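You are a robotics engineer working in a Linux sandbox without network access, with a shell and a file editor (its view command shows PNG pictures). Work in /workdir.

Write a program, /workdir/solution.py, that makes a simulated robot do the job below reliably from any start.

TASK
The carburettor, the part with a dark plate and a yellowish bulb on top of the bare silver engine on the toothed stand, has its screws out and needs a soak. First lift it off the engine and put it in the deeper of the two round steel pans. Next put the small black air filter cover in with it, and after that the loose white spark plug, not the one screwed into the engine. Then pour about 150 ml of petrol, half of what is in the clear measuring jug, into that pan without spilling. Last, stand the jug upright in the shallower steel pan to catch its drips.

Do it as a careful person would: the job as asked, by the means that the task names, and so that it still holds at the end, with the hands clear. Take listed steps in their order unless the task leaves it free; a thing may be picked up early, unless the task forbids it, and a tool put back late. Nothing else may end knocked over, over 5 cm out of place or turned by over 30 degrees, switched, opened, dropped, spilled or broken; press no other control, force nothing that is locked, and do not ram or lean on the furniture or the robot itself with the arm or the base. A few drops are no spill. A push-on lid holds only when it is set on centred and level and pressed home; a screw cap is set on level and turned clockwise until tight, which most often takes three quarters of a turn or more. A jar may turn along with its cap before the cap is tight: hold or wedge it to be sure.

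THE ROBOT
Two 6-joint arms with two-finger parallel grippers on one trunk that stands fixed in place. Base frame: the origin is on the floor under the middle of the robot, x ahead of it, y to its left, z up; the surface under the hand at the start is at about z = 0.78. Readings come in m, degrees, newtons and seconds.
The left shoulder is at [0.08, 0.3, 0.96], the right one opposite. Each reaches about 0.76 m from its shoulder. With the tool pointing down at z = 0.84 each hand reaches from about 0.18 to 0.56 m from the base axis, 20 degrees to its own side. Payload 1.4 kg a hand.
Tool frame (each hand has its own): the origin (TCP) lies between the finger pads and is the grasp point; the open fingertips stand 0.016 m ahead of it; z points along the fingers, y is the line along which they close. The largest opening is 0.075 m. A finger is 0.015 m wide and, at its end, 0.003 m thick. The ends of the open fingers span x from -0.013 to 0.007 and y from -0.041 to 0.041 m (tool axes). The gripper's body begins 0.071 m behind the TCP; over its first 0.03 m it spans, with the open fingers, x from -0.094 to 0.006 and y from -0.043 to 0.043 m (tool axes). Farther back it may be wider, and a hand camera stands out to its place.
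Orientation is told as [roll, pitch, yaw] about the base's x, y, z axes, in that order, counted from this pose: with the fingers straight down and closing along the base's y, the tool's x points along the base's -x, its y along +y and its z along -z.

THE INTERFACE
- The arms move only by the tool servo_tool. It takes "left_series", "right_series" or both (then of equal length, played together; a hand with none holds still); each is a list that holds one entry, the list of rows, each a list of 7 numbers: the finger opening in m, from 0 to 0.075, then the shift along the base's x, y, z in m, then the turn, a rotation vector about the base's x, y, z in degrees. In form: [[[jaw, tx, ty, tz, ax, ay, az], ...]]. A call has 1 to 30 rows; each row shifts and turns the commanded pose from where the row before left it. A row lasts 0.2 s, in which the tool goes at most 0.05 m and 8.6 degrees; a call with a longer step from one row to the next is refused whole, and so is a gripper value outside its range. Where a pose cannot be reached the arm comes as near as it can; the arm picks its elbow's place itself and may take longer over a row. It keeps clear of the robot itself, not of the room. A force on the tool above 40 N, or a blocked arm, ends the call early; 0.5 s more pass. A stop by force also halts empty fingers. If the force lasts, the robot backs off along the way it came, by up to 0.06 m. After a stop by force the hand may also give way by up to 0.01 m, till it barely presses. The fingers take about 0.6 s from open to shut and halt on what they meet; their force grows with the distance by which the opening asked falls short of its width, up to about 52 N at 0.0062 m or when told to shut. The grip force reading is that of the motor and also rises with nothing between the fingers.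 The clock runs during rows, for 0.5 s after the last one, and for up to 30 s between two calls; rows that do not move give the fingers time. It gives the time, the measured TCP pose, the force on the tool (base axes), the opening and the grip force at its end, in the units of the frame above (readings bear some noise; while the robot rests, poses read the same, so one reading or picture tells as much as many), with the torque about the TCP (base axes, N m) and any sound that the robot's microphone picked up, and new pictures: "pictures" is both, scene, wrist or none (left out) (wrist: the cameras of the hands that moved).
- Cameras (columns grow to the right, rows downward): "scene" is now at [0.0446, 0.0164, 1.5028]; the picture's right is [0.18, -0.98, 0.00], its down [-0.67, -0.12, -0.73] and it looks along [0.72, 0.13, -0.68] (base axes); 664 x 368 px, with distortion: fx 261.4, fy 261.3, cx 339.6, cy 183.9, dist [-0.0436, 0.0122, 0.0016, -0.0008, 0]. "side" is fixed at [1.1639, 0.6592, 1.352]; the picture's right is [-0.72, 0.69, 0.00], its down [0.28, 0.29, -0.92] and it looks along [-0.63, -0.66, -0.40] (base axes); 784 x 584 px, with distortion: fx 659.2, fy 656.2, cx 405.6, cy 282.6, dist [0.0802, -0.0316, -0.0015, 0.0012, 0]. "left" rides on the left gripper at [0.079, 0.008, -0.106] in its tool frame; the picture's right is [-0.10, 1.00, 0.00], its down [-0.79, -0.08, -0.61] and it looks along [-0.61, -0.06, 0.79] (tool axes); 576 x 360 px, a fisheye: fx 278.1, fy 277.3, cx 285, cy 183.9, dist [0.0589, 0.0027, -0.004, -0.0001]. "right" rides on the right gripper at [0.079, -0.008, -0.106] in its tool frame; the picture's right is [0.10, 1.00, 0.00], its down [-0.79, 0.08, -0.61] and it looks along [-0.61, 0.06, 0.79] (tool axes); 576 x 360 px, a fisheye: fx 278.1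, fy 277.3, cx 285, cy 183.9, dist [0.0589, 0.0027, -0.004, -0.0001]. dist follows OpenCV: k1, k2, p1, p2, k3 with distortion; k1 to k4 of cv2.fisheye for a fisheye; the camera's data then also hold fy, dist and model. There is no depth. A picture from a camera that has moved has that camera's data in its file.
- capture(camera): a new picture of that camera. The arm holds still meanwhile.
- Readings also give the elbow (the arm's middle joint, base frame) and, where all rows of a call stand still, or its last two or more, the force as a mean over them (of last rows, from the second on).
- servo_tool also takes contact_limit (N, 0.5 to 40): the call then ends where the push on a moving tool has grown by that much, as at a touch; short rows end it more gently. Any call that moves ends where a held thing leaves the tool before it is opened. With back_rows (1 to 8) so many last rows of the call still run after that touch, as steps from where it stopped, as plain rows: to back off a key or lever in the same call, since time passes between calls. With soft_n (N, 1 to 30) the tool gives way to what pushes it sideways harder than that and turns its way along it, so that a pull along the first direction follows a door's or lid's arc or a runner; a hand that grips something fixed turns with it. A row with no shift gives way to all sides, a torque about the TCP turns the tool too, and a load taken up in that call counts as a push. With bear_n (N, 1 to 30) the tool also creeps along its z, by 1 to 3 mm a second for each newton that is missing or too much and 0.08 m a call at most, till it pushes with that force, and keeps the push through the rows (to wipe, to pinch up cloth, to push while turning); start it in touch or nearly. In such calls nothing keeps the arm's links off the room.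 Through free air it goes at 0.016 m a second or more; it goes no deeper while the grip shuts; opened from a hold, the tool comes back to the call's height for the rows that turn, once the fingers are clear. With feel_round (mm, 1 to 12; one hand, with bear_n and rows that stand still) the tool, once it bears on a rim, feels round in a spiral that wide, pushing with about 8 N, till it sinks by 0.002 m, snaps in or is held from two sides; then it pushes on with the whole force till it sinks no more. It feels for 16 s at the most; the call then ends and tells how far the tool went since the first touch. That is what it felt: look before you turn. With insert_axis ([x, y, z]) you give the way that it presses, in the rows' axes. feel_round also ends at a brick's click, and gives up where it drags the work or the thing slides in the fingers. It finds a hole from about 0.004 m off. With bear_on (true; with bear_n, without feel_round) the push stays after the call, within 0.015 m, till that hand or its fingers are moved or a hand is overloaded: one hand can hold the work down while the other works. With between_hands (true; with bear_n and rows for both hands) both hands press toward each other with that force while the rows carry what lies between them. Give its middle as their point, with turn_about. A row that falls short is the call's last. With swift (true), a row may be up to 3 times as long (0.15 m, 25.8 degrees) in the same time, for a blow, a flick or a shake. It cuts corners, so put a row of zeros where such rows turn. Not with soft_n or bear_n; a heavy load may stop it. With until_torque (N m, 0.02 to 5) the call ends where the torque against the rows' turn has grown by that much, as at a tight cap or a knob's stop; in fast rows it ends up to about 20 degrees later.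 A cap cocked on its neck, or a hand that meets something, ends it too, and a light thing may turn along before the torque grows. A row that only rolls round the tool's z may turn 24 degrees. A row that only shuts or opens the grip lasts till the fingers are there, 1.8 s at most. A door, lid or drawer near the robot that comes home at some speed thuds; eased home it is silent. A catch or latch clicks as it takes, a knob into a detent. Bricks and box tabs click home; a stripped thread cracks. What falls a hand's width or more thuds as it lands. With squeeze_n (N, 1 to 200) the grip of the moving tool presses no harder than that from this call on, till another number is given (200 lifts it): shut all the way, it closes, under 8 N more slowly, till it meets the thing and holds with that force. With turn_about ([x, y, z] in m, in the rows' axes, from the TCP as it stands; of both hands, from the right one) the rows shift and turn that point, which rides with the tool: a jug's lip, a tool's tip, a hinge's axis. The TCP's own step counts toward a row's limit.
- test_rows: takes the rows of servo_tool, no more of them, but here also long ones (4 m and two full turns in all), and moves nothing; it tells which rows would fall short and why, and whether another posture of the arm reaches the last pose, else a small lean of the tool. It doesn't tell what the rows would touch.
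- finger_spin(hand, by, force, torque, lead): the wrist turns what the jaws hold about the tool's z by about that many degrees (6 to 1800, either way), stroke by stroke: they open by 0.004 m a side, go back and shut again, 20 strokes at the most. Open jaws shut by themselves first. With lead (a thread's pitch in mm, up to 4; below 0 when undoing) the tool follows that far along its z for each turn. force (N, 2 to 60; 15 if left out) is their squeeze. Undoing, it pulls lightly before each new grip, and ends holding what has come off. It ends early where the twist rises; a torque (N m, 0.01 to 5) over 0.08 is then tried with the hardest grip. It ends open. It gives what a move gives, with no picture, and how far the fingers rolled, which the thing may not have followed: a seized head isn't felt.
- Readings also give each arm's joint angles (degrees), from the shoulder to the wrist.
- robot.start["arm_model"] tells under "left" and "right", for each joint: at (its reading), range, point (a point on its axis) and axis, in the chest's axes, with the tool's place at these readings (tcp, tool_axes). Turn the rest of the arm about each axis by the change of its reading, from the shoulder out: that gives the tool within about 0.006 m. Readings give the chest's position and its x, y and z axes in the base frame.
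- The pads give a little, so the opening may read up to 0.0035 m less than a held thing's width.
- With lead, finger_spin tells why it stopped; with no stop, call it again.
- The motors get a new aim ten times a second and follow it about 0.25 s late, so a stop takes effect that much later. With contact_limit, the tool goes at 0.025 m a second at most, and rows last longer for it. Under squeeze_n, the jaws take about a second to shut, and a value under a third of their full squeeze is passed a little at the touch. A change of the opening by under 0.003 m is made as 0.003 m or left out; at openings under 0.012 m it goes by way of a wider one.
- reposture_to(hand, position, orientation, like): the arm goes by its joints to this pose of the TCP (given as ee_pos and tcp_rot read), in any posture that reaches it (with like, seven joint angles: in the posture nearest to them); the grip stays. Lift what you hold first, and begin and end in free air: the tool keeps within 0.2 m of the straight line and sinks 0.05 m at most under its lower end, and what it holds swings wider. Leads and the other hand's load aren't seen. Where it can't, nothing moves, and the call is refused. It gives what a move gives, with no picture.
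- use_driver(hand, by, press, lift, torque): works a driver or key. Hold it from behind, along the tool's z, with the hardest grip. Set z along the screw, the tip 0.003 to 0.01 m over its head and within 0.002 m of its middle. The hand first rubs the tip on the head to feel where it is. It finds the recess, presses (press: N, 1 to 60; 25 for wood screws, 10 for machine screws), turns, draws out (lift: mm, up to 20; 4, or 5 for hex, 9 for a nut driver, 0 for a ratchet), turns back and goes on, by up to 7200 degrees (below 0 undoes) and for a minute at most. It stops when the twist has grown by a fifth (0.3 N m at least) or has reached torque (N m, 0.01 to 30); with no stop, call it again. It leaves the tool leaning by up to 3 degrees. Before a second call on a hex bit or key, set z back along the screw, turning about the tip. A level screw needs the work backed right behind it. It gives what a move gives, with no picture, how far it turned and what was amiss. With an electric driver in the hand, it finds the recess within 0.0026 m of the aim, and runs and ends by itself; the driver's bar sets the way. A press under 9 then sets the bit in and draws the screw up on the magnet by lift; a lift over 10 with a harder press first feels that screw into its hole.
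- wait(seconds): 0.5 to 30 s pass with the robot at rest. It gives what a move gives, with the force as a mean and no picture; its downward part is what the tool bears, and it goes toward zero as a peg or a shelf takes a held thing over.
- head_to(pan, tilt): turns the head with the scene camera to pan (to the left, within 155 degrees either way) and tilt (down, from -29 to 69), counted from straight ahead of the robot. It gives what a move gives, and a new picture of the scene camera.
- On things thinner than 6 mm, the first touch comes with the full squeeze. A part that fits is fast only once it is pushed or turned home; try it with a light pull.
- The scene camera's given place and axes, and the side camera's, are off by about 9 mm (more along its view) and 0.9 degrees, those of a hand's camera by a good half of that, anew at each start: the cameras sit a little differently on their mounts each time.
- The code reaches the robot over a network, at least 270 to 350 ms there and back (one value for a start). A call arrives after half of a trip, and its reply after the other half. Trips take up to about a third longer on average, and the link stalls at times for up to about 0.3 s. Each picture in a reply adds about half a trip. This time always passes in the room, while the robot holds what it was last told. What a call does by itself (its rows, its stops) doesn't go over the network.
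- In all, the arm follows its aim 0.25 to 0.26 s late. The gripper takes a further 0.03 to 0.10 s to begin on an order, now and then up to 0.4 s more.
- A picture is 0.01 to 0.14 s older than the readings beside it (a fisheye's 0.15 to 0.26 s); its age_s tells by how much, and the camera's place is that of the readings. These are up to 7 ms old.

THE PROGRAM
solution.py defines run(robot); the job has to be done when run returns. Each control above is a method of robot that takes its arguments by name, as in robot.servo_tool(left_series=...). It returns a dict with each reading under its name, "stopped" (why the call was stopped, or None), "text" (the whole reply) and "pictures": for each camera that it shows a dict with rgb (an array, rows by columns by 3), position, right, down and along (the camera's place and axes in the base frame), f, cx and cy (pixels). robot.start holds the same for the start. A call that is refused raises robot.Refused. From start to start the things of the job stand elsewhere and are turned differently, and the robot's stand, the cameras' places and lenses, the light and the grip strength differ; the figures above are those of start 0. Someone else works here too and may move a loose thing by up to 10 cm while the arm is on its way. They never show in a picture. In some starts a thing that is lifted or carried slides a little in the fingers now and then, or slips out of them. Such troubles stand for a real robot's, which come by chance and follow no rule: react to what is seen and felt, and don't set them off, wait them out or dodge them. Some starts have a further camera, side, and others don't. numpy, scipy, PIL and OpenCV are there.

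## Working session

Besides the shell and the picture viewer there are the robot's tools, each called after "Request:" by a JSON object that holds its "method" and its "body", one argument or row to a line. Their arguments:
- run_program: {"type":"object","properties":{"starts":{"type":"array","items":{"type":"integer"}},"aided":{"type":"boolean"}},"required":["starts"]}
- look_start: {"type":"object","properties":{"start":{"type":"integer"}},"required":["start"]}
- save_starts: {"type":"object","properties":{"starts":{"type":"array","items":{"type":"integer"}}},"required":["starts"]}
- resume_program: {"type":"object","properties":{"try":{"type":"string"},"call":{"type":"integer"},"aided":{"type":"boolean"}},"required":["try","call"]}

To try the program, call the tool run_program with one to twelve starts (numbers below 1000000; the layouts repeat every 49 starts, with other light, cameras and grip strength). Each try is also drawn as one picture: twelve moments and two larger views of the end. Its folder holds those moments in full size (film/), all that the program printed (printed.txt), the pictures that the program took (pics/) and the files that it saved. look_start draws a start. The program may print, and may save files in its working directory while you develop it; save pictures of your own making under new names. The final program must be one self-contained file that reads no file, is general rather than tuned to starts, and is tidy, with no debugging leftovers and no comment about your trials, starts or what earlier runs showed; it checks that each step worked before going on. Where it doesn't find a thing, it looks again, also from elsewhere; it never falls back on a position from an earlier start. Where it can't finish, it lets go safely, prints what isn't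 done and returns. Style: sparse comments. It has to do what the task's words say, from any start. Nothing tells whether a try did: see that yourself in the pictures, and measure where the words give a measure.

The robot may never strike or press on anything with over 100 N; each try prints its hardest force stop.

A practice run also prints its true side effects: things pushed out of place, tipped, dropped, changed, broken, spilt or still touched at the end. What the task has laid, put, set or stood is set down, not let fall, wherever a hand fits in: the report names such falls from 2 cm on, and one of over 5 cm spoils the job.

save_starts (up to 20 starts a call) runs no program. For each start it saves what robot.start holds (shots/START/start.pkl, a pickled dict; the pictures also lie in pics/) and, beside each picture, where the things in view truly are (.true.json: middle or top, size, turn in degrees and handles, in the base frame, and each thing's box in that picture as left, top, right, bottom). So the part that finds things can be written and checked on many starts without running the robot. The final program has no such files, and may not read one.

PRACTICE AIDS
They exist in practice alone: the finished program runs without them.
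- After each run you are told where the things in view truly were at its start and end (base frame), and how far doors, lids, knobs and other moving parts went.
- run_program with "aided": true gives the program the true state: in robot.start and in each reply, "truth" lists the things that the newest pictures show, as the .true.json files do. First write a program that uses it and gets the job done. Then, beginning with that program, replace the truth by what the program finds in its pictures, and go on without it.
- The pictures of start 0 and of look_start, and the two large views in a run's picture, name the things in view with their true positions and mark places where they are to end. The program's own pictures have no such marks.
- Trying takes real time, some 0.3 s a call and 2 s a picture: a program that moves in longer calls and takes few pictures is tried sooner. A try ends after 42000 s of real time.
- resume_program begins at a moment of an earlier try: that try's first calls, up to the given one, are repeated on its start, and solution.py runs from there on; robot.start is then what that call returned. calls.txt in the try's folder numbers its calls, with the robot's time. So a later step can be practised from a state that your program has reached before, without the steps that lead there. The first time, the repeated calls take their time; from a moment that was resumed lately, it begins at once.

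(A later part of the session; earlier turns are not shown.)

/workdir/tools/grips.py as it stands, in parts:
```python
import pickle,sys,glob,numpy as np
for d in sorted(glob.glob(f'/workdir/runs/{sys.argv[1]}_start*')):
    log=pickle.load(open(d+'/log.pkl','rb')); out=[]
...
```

Request:
{"method": "run_program", "body": {
  "starts": [386,390,371,347,360,361,378,349,353,358],
  "aided": false
}}

```text
start 386: the program ran to its end; ended at 977 s after 382 calls; force stops 0; side effects: none; picture: runs/030_start386/film.png
truly, at the start (base frame, m): carburettor middle [0.512, 0.174, 1.049], turned -125.0 degrees; steel wash tin middle [0.563, -0.108, 0.809], turned -19.0 degrees; air filter cover middle [0.402, 0.377, 0.793], turned -99.0 degrees; new spark plug middle [0.35, 0.284, 0.789], turned -90.0 degrees; measuring jug middle [0.563, -0.395, 0.852], turned 96.0 degrees; screw dish middle [0.758, -0.196, 0.801], turned -93.0 degrees; starter cup middle [0.491, 0.187, 0.982], turned to 0.0 degrees (shut 0.0, open 360.0); sprocket engine stand middle [0.507, 0.165, 0.85], turned -90.0 degrees; bare engine middle [0.506, 0.18, 0.985], turned -125.0 degrees; choke lever middle [0.483, 0.198, 1.059], turned to 0.0 degrees (shut 0.0, open 40.0); intake block middle [0.517, 0.159, 1.021], turned -125.0 degrees; primer bulb middle [0.499, 0.133, 1.046], slid to -0.0 (shut 0.0, open 0.006); stop switch wire middle [0.589, 0.237, 0.992]; throttle lever middle [0.531, 0.138, 1.046], turned to -0.0 degrees (shut 0.0, open 60.0); spark plug middle [0.571, 0.113, 0.97], turned -125.0 degrees; oily cotton rag middle [0.612, -0.638, 0.794]
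truly, at the end (base frame, m): carburettor middle [0.557, -0.11, 0.802], turned -139.0 degrees; steel wash tin middle [0.563, -0.108, 0.809], turned -19.0 degrees; air filter cover middle [0.549, -0.115, 0.834], turned -140.0 degrees; new spark plug middle [0.619, -0.086, 0.793], turned -173.0 degrees; measuring jug middle [0.76, -0.209, 0.866], turned -79.0 degrees; screw dish middle [0.758, -0.196, 0.801], turned -93.0 degrees
truly, parts that move: starter cup turns from 0 (shut) to 360 (open) degrees: 0 at the start, 0 to 0 on the way, 0 at the end; choke lever turns from 0 (shut) to 40 (open) degrees: 0 at the start, 0 to 0 on the way, 0 at the end; primer bulb slides from 0 (shut) to 6 (open) mm: -0 at the start, -0 to -0 on the way, -0 at the end; throttle lever turns from 0 (shut) to 60 (open) degrees: -0 at the start, -0 to -0 on the way, -0 at the end
Done; poured about 146 of 305 ml.

start 390: the program ran to its end; ended at 880 s after 327 calls; force stops 0; side effects: none; picture: runs/030_start390/film.png
truly, at the start (base frame, m): carburettor middle [0.462, 0.224, 1.049], turned -125.0 degrees; steel wash tin middle [0.351, -0.095, 0.809], turned 97.0 degrees; air filter cover middle [0.486, 0.431, 0.793], turned 72.0 degrees; new spark plug middle [0.3, 0.334, 0.789], turned -90.0 degrees; measuring jug middle [0.427, -0.426, 0.852], turned -83.0 degrees; screw dish middle [0.598, -0.043, 0.801], turned -122.0 degrees; starter cup middle [0.441, 0.237, 0.982], turned to 0.0 degrees (shut 0.0, open 360.0); sprocket engine stand middle [0.457, 0.215, 0.85], turned -90.0 degrees; bare engine middle [0.456, 0.23, 0.985], turned -125.0 degrees; stop switch wire middle [0.539, 0.287, 0.992]; choke lever middle [0.433, 0.248, 1.059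], turned to 0.0 degrees (shut 0.0, open 40.0); intake block middle [0.467, 0.209, 1.021], turned -125.0 degrees; primer bulb middle [0.449, 0.183, 1.046], slid to -0.0 (shut 0.0, open 0.006); throttle lever middle [0.481, 0.188, 1.046], turned to -0.0 degrees (shut 0.0, open 60.0); spark plug middle [0.521, 0.163, 0.97], turned -125.0 degrees; oily cotton rag middle [0.562, -0.588, 0.794]
truly, at the end (base frame, m): carburettor middle [0.344, -0.092, 0.802], turned -162.0 degrees; steel wash tin middle [0.353, -0.096, 0.809], turned 96.0 degrees; air filter cover middle [0.336, -0.088, 0.834], turned 27.0 degrees; new spark plug middle [0.394, -0.119, 0.793], turned -26.0 degrees; measuring jug middle [0.607, -0.135, 0.866], turned -65.0 degrees; screw dish middle [0.601, -0.124, 0.801], turned -116.0 degrees; starter cup middle [0.441, 0.237, 0.982], turned to 0.0 degrees (shut 0.0, open 360.0); bare engine middle [0.456, 0.23, 0.985], turned -125.0 degrees; intake block middle [0.467, 0.209, 1.021], turned -125.0 degrees; stop switch wire middle [0.539, 0.287, 0.992]; sprocket engine stand middle [0.457, 0.215, 0.85], turned -90.0 degrees
truly, parts that move: starter cup turns from 0 (shut) to 360 (open) degrees: 0 at the start, 0 to 0 on the way, 0 at the end; choke lever turns from 0 (shut) to 40 (open) degrees: 0 at the start, 0 to 0.3 on the way, 0.3 at the end; primer bulb slides from 0 (shut) to 6 (open) mm: -0 at the start, -0 to -0 on the way, -0 at the end; throttle lever turns from 0 (shut) to 60 (open) degrees: -0 at the start, -0 to -0 on the way, -0 at the end; toolbox hasp turns from 186 (shut) to 0 (open) degrees: -0 at the start, -0 to -0 on the way, -0 at the end
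Done; poured about 162 of 300 ml.

start 371: the program ran to its end; ended at 819 s after 315 calls; force stops 0; side effects: none; picture: runs/030_start371/film.png
truly, at the start (base frame, m): carburettor middle [0.562, 0.224, 1.049], turned -125.0 degrees; steel wash tin middle [0.567, -0.083, 0.809], turned 80.0 degrees; air filter cover middle [0.543, 0.519, 0.793], turned -55.0 degrees; new spark plug middle [0.4, 0.334, 0.789], turned -90.0 degrees; measuring jug middle [0.511, -0.396, 0.852], turned -120.0 degrees; screw dish middle [0.795, -0.053, 0.801], turned 5.0 degrees; sprocket engine stand middle [0.557, 0.215, 0.85], turned -90.0 degrees; starter cup middle [0.541, 0.237, 0.982], turned to 0.0 degrees (shut 0.0, open 360.0); bare engine middle [0.556, 0.23, 0.985], turned -125.0 degrees; choke lever middle [0.533, 0.248, 1.059], turned to 0.0 degrees (shut 0.0, open 40.0); intake block middle [0.567, 0.209, 1.021], turned -125.0 degrees; primer bulb middle [0.549, 0.183, 1.046], slid to -0.0 (shut 0.0, open 0.006); throttle lever middle [0.581, 0.188, 1.046], turned to -0.0 degrees (shut 0.0, open 60.0); stop switch wire middle [0.639, 0.287, 0.992]; spark plug middle [0.621, 0.163, 0.97], turned -125.0 degrees
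truly, at the end (base frame, m): carburettor middle [0.56, -0.081, 0.802], turned -159.0 degrees; steel wash tin middle [0.567, -0.083, 0.809], turned 79.0 degrees; air filter cover middle [0.552, -0.088, 0.834], turned -142.0 degrees; new spark plug middle [0.61, -0.072, 0.793], turned 40.0 degrees; measuring jug middle [0.809, -0.066, 0.866], turned -43.0 degrees; screw dish middle [0.795, -0.053, 0.801], turned 6.0 degrees
truly, parts that move: starter cup turns from 0 (shut) to 360 (open) degrees: 0 at the start, 0 to 0 on the way, 0 at the end; choke lever turns from 0 (shut) to 40 (open) degrees: 0 at the start, 0 to 0.2 on the way, 0.2 at the end; primer bulb slides from 0 (shut) to 6 (open) mm: -0 at the start, -0 to -0 on the way, -0 at the end; throttle lever turns from 0 (shut) to 60 (open) degrees: -0 at the start, -0 to -0 on the way, -0 at the end; toolbox hasp turns from 186 (shut) to 0 (open) degrees: -0 at the start, -0 to -0 on the way, -0 at the end
Done; poured about 152 of 301 ml.

start 347: the program ran to its end; ended at 927 s after 349 calls; force stops 0; side effects: none; picture: runs/030_start347/film.png
truly, at the start (base frame, m): carburettor middle [0.462, 0.124, 1.049], turned -125.0 degrees; steel wash tin middle [0.406, -0.114, 0.809], turned -11.0 degrees; air filter cover middle [0.425, 0.358, 0.793], turned 0.0 degrees; new spark plug middle [0.3, 0.234, 0.789], turned -90.0 degrees; measuring jug middle [0.379, -0.366, 0.852], turned -175.0 degrees; screw dish middle [0.634, -0.237, 0.801], turned -42.0 degrees; sprocket engine stand middle [0.457, 0.115, 0.85], turned -90.0 degrees; starter cup middle [0.441, 0.137, 0.982], turned to 0.0 degrees (shut 0.0, open 360.0); bare engine middle [0.456, 0.13, 0.985], turned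 -125.0 degrees; stop switch wire middle [0.539, 0.187, 0.992]; choke lever middle [0.433, 0.148, 1.059], turned to 0.0 degrees (shut 0.0, open 40.0); intake block middle [0.467, 0.109, 1.021], turned -125.0 degrees; primer bulb middle [0.449, 0.083, 1.046], slid to -0.0 (shut 0.0, open 0.006); spark plug middle [0.521, 0.063, 0.97], turned -125.0 degrees; throttle lever middle [0.481, 0.088, 1.046], turned to -0.0 degrees (shut 0.0, open 60.0); oily cotton rag middle [0.562, -0.688, 0.794]
truly, at the end (base frame, m): carburettor middle [0.401, -0.11, 0.802], turned -138.0 degrees; steel wash tin middle [0.408, -0.114, 0.809], turned -9.0 degrees; air filter cover middle [0.386, -0.109, 0.833], turned 38.0 degrees; new spark plug middle [0.454, -0.109, 0.793], turned -153.0 degrees; measuring jug middle [0.637, -0.25, 0.866], turned -78.0 degrees; screw dish middle [0.634, -0.237, 0.801], turned -42.0 degrees
truly, parts that move: starter cup turns from 0 (shut) to 360 (open) degrees: 0 at the start, 0 to 0 on the way, 0 at the end; choke lever turns from 0 (shut) to 40 (open) degrees: 0 at the start, 0 to 0.2 on the way, 0.2 at the end; primer bulb slides from 0 (shut) to 6 (open) mm: -0 at the start, -0 to -0 on the way, -0 at the end; throttle lever turns from 0 (shut) to 60 (open) degrees: -0 at the start, -0 to -0 on the way, -0 at the end; toolbox hasp turns from 186 (shut) to 0 (open) degrees: -0 at the start, -0 to -0 on the way, -0 at the end
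Done; poured about 152 of 305 ml.

start 360: the program ran to its end; ended at 881 s after 346 calls; force stops 0; side effects: none; picture: runs/030_start360/film.png
truly, at the start (base frame, m): carburettor middle [0.512, 0.174, 1.049], turned -125.0 degrees; steel wash tin middle [0.483, -0.073, 0.809], turned 68.0 degrees; air filter cover middle [0.486, 0.351, 0.793], turned -165.0 degrees; new spark plug middle [0.35, 0.284, 0.789], turned -90.0 degrees; measuring jug middle [0.385, -0.363, 0.852], turned 90.0 degrees; screw dish middle [0.725, -0.252, 0.801], turned 57.0 degrees; sprocket engine stand middle [0.507, 0.165, 0.85], turned -90.0 degrees; starter cup middle [0.491, 0.187, 0.982], turned to 0.0 degrees (shut 0.0, open 360.0); bare engine middle [0.506, 0.18, 0.985], turned -125.0 degrees; choke lever middle [0.483, 0.198, 1.059], turned to 0.0 degrees (shut 0.0, open 40.0); intake block middle [0.517, 0.159, 1.021], turned -125.0 degrees; primer bulb middle [0.499, 0.133, 1.046], slid to -0.0 (shut 0.0, open 0.006); stop switch wire middle [0.589, 0.237, 0.992]; throttle lever middle [0.531, 0.138, 1.046], turned to -0.0 degrees (shut 0.0, open 60.0); spark plug middle [0.571, 0.113, 0.97], turned -125.0 degrees; oily cotton rag middle [0.612, -0.638, 0.794]
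truly, at the end (base frame, m): carburettor middle [0.478, -0.073, 0.802], turned -149.0 degrees; steel wash tin middle [0.484, -0.073, 0.809], turned 68.0 degrees; air filter cover middle [0.469, -0.072, 0.834], turned -141.0 degrees; new spark plug middle [0.527, -0.062, 0.792], turned -21.0 degrees; measuring jug middle [0.725, -0.268, 0.866], turned -74.0 degrees; screw dish middle [0.725, -0.252, 0.801], turned 57.0 degrees
truly, parts that move: starter cup turns from 0 (shut) to 360 (open) degrees: 0 at the start, 0 to 0 on the way, 0 at the end; choke lever turns from 0 (shut) to 40 (open) degrees: 0 at the start, 0 to 0 on the way, 0 at the end; primer bulb slides from 0 (shut) to 6 (open) mm: -0 at the start, -0 to -0 on the way, -0 at the end; throttle lever turns from 0 (shut) to 60 (open) degrees: -0 at the start, -0 to -0 on the way, -0 at the end; toolbox hasp turns from 186 (shut) to 0 (open) degrees: -0 at the start, -0 to -0 on the way, -0 at the end
Done; poured about 153 of 290 ml.

start 361: the program ran to its end; ended at 882 s after 330 calls; force stops 0; side effects: none; picture: runs/030_start361/film.png
truly, at the start (base frame, m): carburettor middle [0.462, 0.174, 1.049], turned -125.0 degrees; steel wash tin middle [0.359, -0.167, 0.809], turned 175.0 degrees; air filter cover middle [0.485, 0.343, 0.793], turned 132.0 degrees; new spark plug middle [0.3, 0.284, 0.789], turned -90.0 degrees; measuring jug middle [0.381, -0.373, 0.852], turned 44.0 degrees; screw dish middle [0.612, -0.28, 0.801], turned -46.0 degrees; sprocket engine stand middle [0.457, 0.165, 0.85], turned -90.0 degrees; starter cup middle [0.441, 0.187, 0.982], turned to 0.0 degrees (shut 0.0, open 360.0); bare engine middle [0.456, 0.18, 0.985], turned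 -125.0 degrees; choke lever middle [0.433, 0.198, 1.059], turned to 0.0 degrees (shut 0.0, open 40.0); intake block middle [0.467, 0.159, 1.021], turned -125.0 degrees; stop switch wire middle [0.539, 0.237, 0.992]; primer bulb middle [0.449, 0.133, 1.046], slid to -0.0 (shut 0.0, open 0.006); throttle lever middle [0.481, 0.138, 1.046], turned to -0.0 degrees (shut 0.0, open 60.0); spark plug middle [0.521, 0.113, 0.97], turned -125.0 degrees; oily cotton rag middle [0.562, -0.638, 0.794]
truly, at the end (base frame, m): carburettor middle [0.356, -0.158, 0.802], turned -170.0 degrees; steel wash tin middle [0.36, -0.167, 0.809], turned 175.0 degrees; air filter cover middle [0.347, -0.154, 0.834], turned 20.0 degrees; new spark plug middle [0.398, -0.192, 0.792], turned 0.0 degrees; measuring jug middle [0.62, -0.297, 0.866], turned -79.0 degrees; screw dish middle [0.612, -0.28, 0.801], turned -46.0 degrees; throttle lever middle [0.344, -0.198, 0.799], turned to -0.0 degrees (shut 0.0, open 60.0); starter cup middle [0.441, 0.187, 0.982], turned to 0.0 degrees (shut 0.0, open 360.0); primer bulb middle [0.318, -0.178, 0.799], slid to -0.0 (shut 0.0, open 0.006); bare engine middle [0.456, 0.18, 0.985], turned -125.0 degrees
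truly, parts that move: starter cup turns from 0 (shut) to 360 (open) degrees: 0 at the start, 0 to 0 on the way, 0 at the end; choke lever turns from 0 (shut) to 40 (open) degrees: 0 at the start, 0 to 0 on the way, 0 at the end; primer bulb slides from 0 (shut) to 6 (open) mm: -0 at the start, -0 to -0 on the way, -0 at the end; throttle lever turns from 0 (shut) to 60 (open) degrees: -0 at the start, -0 to -0 on the way, -0 at the end; toolbox hasp turns from 186 (shut) to 0 (open) degrees: -0 at the start, -0 to -0 on the way, -0 at the end; toolbox lid turns from 0 (shut) to 180 (open) degrees: 180 at the start, 180 to 180 on the way, 180 at the end
Done; poured about 157 of 298 ml.

start 378: the program ran to its end; ended at 988 s after 390 calls; force stops 0; side effects: none; picture: runs/030_start378/film.png
truly, at the start (base frame, m): carburettor middle [0.512, 0.124, 1.049], turned -125.0 degrees; steel wash tin middle [0.394, -0.124, 0.809], turned -10.0 degrees; air filter cover middle [0.453, 0.302, 0.793], turned -131.0 degrees; new spark plug middle [0.35, 0.234, 0.789], turned -90.0 degrees; measuring jug middle [0.555, -0.463, 0.852], turned 73.0 degrees; screw dish middle [0.668, -0.161, 0.801], turned 1.0 degrees; starter cup middle [0.491, 0.137, 0.982], turned to 0.0 degrees (shut 0.0, open 360.0); sprocket engine stand middle [0.507, 0.115, 0.85], turned -90.0 degrees; bare engine middle [0.506, 0.13, 0.985], turned -125.0 degrees; choke lever middle [0.483, 0.148, 1.059], turned to 0.0 degrees (shut 0.0, open 40.0); stop switch wire middle [0.589, 0.187, 0.992]; intake block middle [0.517, 0.109, 1.021], turned -125.0 degrees; primer bulb middle [0.499, 0.083, 1.046], slid to -0.0 (shut 0.0, open 0.006); throttle lever middle [0.531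, 0.088, 1.046], turned to -0.0 degrees (shut 0.0, open 60.0); spark plug middle [0.571, 0.063, 0.97], turned -125.0 degrees
truly, at the end (base frame, m): carburettor middle [0.387, -0.123, 0.802], turned -166.0 degrees; steel wash tin middle [0.396, -0.124, 0.809], turned -11.0 degrees; air filter cover middle [0.379, -0.121, 0.834], turned -159.0 degrees; new spark plug middle [0.437, -0.13, 0.792], turned 33.0 degrees; measuring jug middle [0.676, -0.172, 0.866], turned -63.0 degrees; screw dish middle [0.668, -0.161, 0.801], turned 1.0 degrees
truly, parts that move: starter cup turns from 0 (shut) to 360 (open) degrees: 0 at the start, 0 to 0 on the way, 0 at the end; choke lever turns from 0 (shut) to 40 (open) degrees: 0 at the start, 0 to 0 on the way, 0 at the end; primer bulb slides from 0 (shut) to 6 (open) mm: -0 at the start, -0 to -0 on the way, -0 at the end; throttle lever turns from 0 (shut) to 60 (open) degrees: -0 at the start, -0 to -0 on the way, -0 at the end; toolbox hasp turns from 186 (shut) to 0 (open) degrees: -0 at the start, -0 to -0 on the way, -0 at the end
Done; poured about 152 of 303 ml.

start 349: the program ran to its end; ended at 932 s after 360 calls; force stops 0; side effects: none; picture: runs/030_start349/film.png
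truly, at the start (base frame, m): carburettor middle [0.562, 0.174, 1.049], turned -125.0 degrees; steel wash tin middle [0.424, -0.1, 0.809], turned -70.0 degrees; air filter cover middle [0.471, 0.44, 0.793], turned 92.0 degrees; new spark plug middle [0.4, 0.284, 0.789], turned -90.0 degrees; measuring jug middle [0.422, -0.382, 0.852], turned 6.0 degrees; screw dish middle [0.784, -0.186, 0.801], turned 39.0 degrees; sprocket engine stand middle [0.557, 0.165, 0.85], turned -90.0 degrees; starter cup middle [0.541, 0.187, 0.982], turned to 0.0 degrees (shut 0.0, open 360.0); bare engine middle [0.556, 0.18, 0.985], turned -125.0 degrees; choke lever middle [0.533, 0.198, 1.059], turned to 0.0 degrees (shut 0.0, open 40.0); intake block middle [0.567, 0.159, 1.021], turned -125.0 degrees; stop switch wire middle [0.639, 0.237, 0.992]; primer bulb middle [0.549, 0.133, 1.046], slid to -0.0 (shut 0.0, open 0.006); throttle lever middle [0.581, 0.138, 1.046], turned to -0.0 degrees (shut 0.0, open 60.0); spark plug middle [0.621, 0.113, 0.97], turned -125.0 degrees; oily cotton rag middle [0.662, -0.638, 0.794]
truly, at the end (base frame, m): carburettor middle [0.418, -0.099, 0.802], turned -158.0 degrees; steel wash tin middle [0.426, -0.099, 0.809], turned -69.0 degrees; air filter cover middle [0.406, -0.098, 0.834], turned 20.0 degrees; new spark plug middle [0.473, -0.108, 0.793], turned 29.0 degrees; measuring jug middle [0.787, -0.196, 0.866], turned -82.0 degrees; screw dish middle [0.784, -0.186, 0.801], turned 39.0 degrees
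truly, parts that move: starter cup turns from 0 (shut) to 360 (open) degrees: 0 at the start, 0 to 0 on the way, 0 at the end; choke lever turns from 0 (shut) to 40 (open) degrees: 0 at the start, 0 to 0.1 on the way, 0.1 at the end; primer bulb slides from 0 (shut) to 6 (open) mm: -0 at the start, -0 to -0 on the way, -0 at the end; throttle lever turns from 0 (shut) to 60 (open) degrees: -0 at the start, -0 to -0 on the way, -0 at the end
Trouble: the air filter cover has been moved
Done; poured about 158 of 311 ml.

start 353: the program ran to its end; ended at 891 s after 344 calls; force stops 0; side effects: none; picture: runs/030_start353/film.png
truly, at the start (base frame, m): carburettor middle [0.462, 0.124, 1.049], turned -125.0 degrees; steel wash tin middle [0.336, -0.153, 0.809], turned -114.0 degrees; air filter cover middle [0.432, 0.303, 0.793], turned 68.0 degrees; new spark plug middle [0.3, 0.234, 0.789], turned -90.0 degrees; measuring jug middle [0.394, -0.455, 0.852], turned 36.0 degrees; screw dish middle [0.654, -0.308, 0.801], turned -152.0 degrees; sprocket engine stand middle [0.457, 0.115, 0.85], turned -90.0 degrees; starter cup middle [0.441, 0.137, 0.982], turned to 0.0 degrees (shut 0.0, open 360.0); bare engine middle [0.456, 0.13, 0.985], turned -125.0 degrees; stop switch wire middle [0.539, 0.187, 0.992]; choke lever middle [0.433, 0.148, 1.059], turned to 0.0 degrees (shut 0.0, open 40.0); intake block middle [0.467, 0.109, 1.021], turned -125.0 degrees; primer bulb middle [0.449, 0.083, 1.046], slid to -0.0 (shut 0.0, open 0.006); spark plug middle [0.521, 0.063, 0.97], turned -125.0 degrees; throttle lever middle [0.481, 0.088, 1.046], turned to -0.0 degrees (shut 0.0, open 60.0); oily cotton rag middle [0.562, -0.688, 0.794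]
truly, at the end (base frame, m): carburettor middle [0.333, -0.152, 0.802], turned -169.0 degrees; steel wash tin middle [0.337, -0.154, 0.809], turned -115.0 degrees; air filter cover middle [0.32, -0.149, 0.834], turned 19.0 degrees; new spark plug middle [0.382, -0.175, 0.792], turned 106.0 degrees; measuring jug middle [0.657, -0.321, 0.866], turned -78.0 degrees; screw dish middle [0.654, -0.308, 0.801], turned -152.0 degrees; throttle lever middle [0.322, -0.192, 0.799], turned to -0.0 degrees (shut 0.0, open 60.0); primer bulb middle [0.296, -0.172, 0.799], slid to -0.0 (shut 0.0, open 0.006)
truly, parts that move: starter cup turns from 0 (shut) to 360 (open) degrees: 0 at the start, 0 to 0 on the way, 0 at the end; choke lever turns from 0 (shut) to 40 (open) degrees: 0 at the start, 0 to 0 on the way, 0 at the end; primer bulb slides from 0 (shut) to 6 (open) mm: -0 at the start, -0 to -0 on the way, -0 at the end; throttle lever turns from 0 (shut) to 60 (open) degrees: -0 at the start, -0 to -0 on the way, -0 at the end; toolbox hasp turns from 186 (shut) to 0 (open) degrees: -0 at the start, -0 to -0 on the way, -0 at the end
Done; poured about 145 of 302 ml.

start 358: the program ran to its end; ended at 863 s after 343 calls; force stops 0; side effects: none; picture: runs/030_start358/film.png
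truly, at the start (base frame, m): carburettor middle [0.462, 0.124, 1.049], turned -125.0 degrees; steel wash tin middle [0.375, -0.127, 0.809], turned -1.0 degrees; air filter cover middle [0.453, 0.349, 0.793], turned 179.0 degrees; new spark plug middle [0.3, 0.234, 0.789], turned -90.0 degrees; measuring jug middle [0.383, -0.447, 0.852], turned 32.0 degrees; screw dish middle [0.616, -0.346, 0.801], turned -142.0 degrees; starter cup middle [0.441, 0.137, 0.982], turned to 0.0 degrees (shut 0.0, open 360.0); sprocket engine stand middle [0.457, 0.115, 0.85], turned -90.0 degrees; bare engine middle [0.456, 0.13, 0.985], turned -125.0 degrees; stop switch wire middle [0.539, 0.187, 0.992]; choke lever middle [0.433, 0.148, 1.059], turned to 0.0 degrees (shut 0.0, open 40.0); intake block middle [0.467, 0.109, 1.021], turned -125.0 degrees; primer bulb middle [0.449, 0.083, 1.046], slid to -0.0 (shut 0.0, open 0.006); spark plug middle [0.521, 0.063, 0.97], turned -125.0 degrees; throttle lever middle [0.481, 0.088, 1.046], turned to -0.0 degrees (shut 0.0, open 60.0); oily cotton rag middle [0.562, -0.688, 0.794]
truly, at the end (base frame, m): carburettor middle [0.372, -0.12, 0.802], turned -168.0 degrees; steel wash tin middle [0.377, -0.128, 0.809], turned 0.0 degrees; air filter cover middle [0.363, -0.117, 0.834], turned -160.0 degrees; new spark plug middle [0.414, -0.159, 0.798], turned -135.0 degrees; measuring jug middle [0.619, -0.362, 0.866], turned -83.0 degrees; screw dish middle [0.616, -0.346, 0.801], turned -142.0 degrees
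truly, parts that move: starter cup turns from 0 (shut) to 360 (open) degrees: 0 at the start, 0 to 0 on the way, 0 at the end; choke lever turns from 0 (shut) to 40 (open) degrees: 0 at the start, 0 to 0 on the way, 0 at the end; primer bulb slides from 0 (shut) to 6 (open) mm: -0 at the start, -0 to -0 on the way, -0 at the end; throttle lever turns from 0 (shut) to 60 (open) degrees: -0 at the start, -0 to -0 on the way, -0 at the end; toolbox hasp turns from 186 (shut) to 0 (open) degrees: -0 at the start, -0 to -0 on the way, -0 at the end
Done; poured about 148 of 297 ml.
```

```bash
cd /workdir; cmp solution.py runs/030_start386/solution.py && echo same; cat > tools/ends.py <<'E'
"""ends.py RUNNO -> v/ends.png (last head picture), v/levels.png (held upright jug before / after the pour), v/tins.png"""
import sys,glob,cv2,numpy as np,os
def lab(im,t): im=im.copy(); cv2.putText(im,t,(4,16),0,0.55,(0,255,255),2); return im
def grid(ims,n):
    while len(ims)%n: ims.append(ims[0]*0)
    return np.vstack([np.hstack(ims[i:i+n]) for i in range(0,len(ims),n)])
E,L=[],[]
for d in sorted(glob.glob(f'/workdir/runs/{sys.argv[1]}_start*')):
    k=d.split('start')[1]; f=cv2.imread(d+'/film.png')
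    E.append(lab(cv2.resize(f[400:600,960:1280][50:190,60:290],None,fx=1.7,fy=1.7,interpolation=cv2.INTER_CUBIC),k))
    S=sorted(glob.glob(d+'/pics/*_scene.png')); R=sorted(glob.glob(d+'/pics/*_right.png')); n=lambda f:int(os.path.basename(f)[:3])
    if len(S)>3:
        E[-1]=lab(cv2.resize(cv2.imread(S[-1])[90:310,170:530],E[-1].shape[1::-1],interpolation=cv2.INTER_CUBIC),k)
        L.append(lab(cv2.resize(cv2.imread([r for r in R if n(r)<n(S[-2])][-1])[0:230,330:576],None,fx=1.4,fy=1.4,interpolation=cv2.INTER_CUBIC),k))
cv2.imwrite('/workdir/v/ends.png',grid(E,4)); cv2.imwrite('/workdir/v/levels.png',grid(L,5))
E
python tools/ends.py 030
```

```text
same
```

View /workdir/v/ends.png

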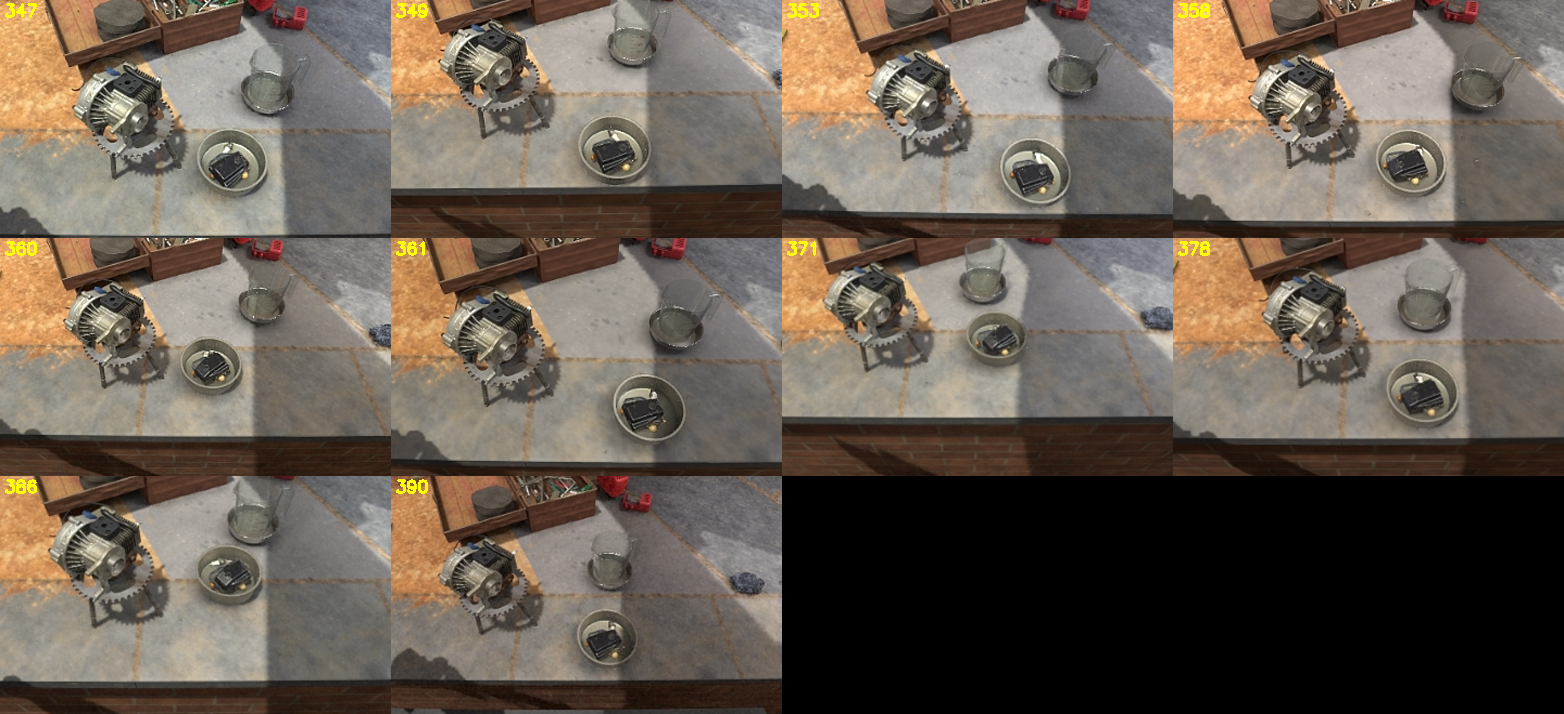

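View /workdir/v/levels.png

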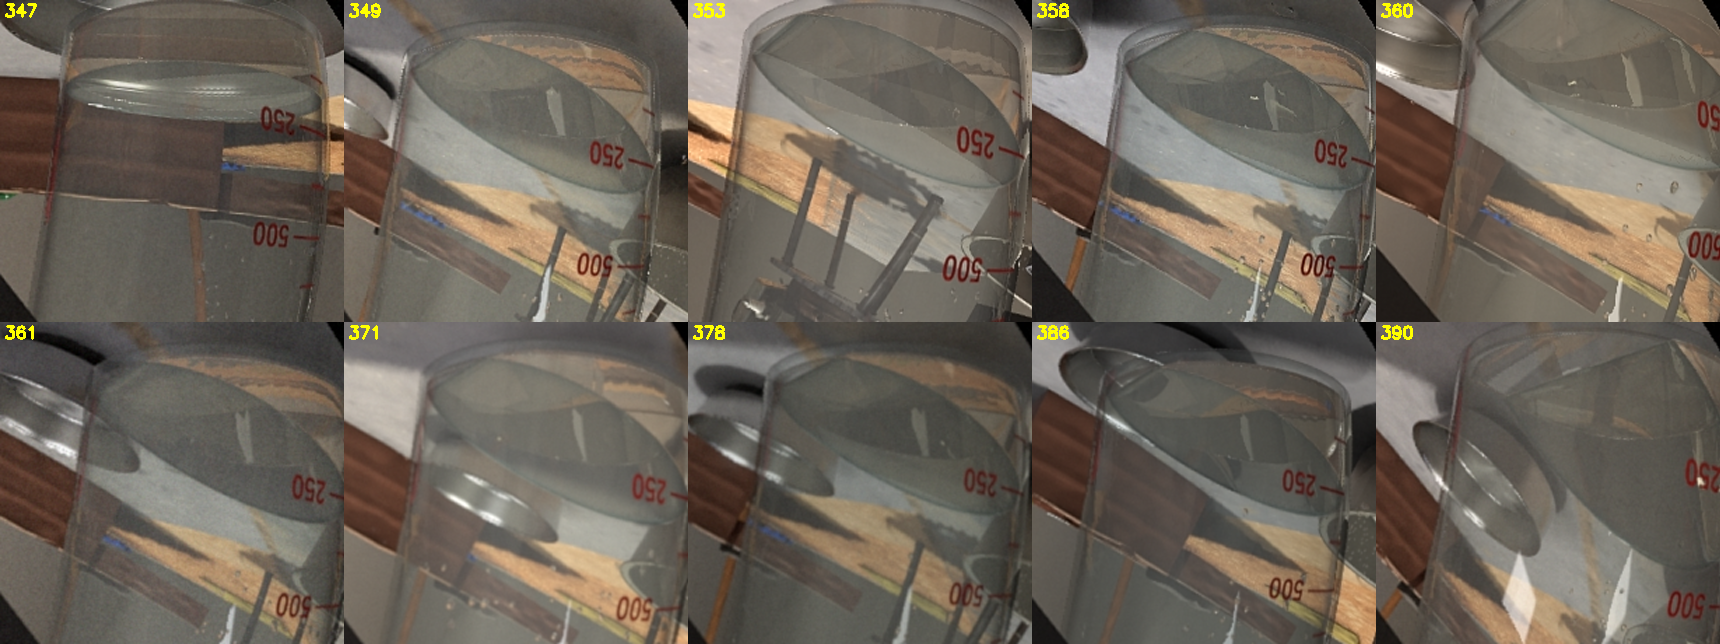

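```bash
cd /workdir && sed -i 's/if n(r)<n(S\[-2\])\]\[-1\]/if n(r)>n(S[-2])][0]/' tools/ends.py && python tools/ends.py 030
```

```text
(no output)
```

View /workdir/v/levels.png

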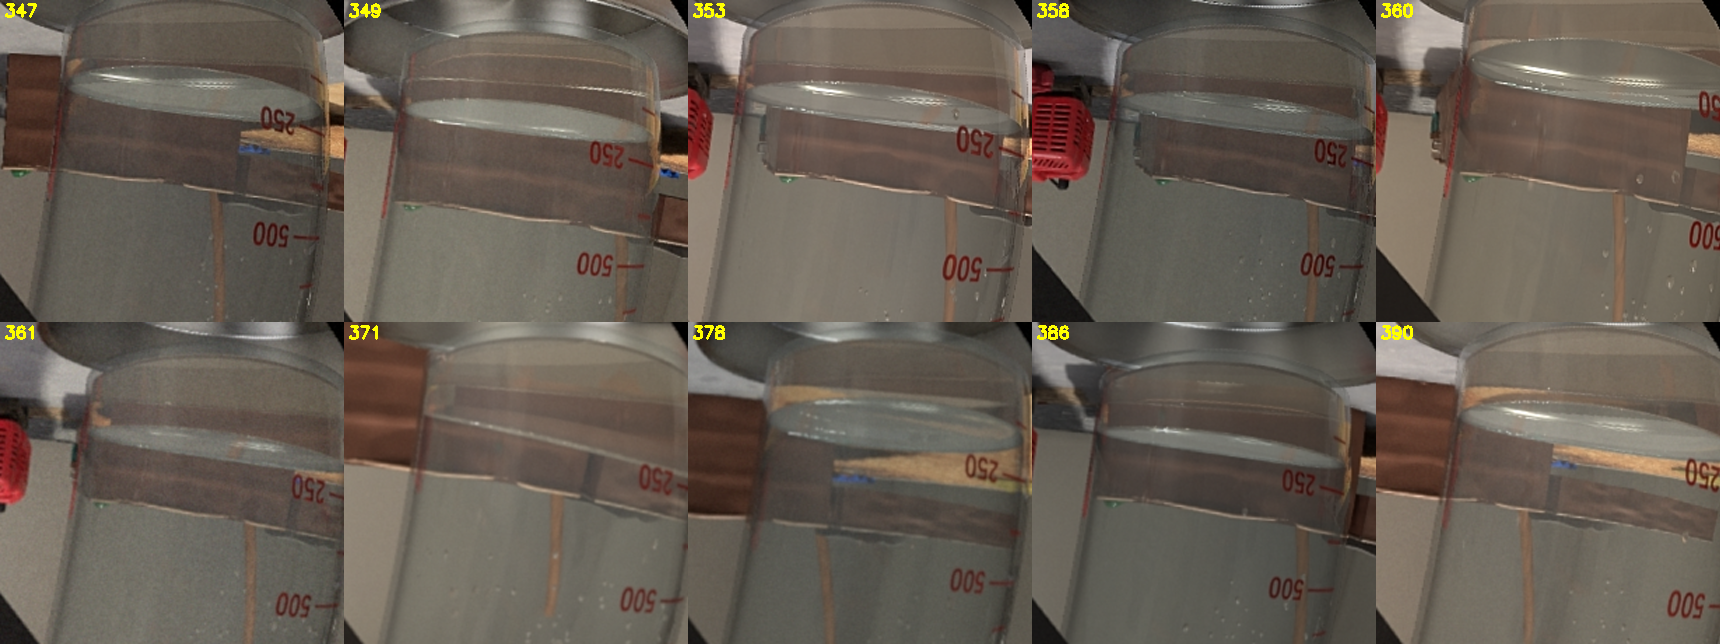

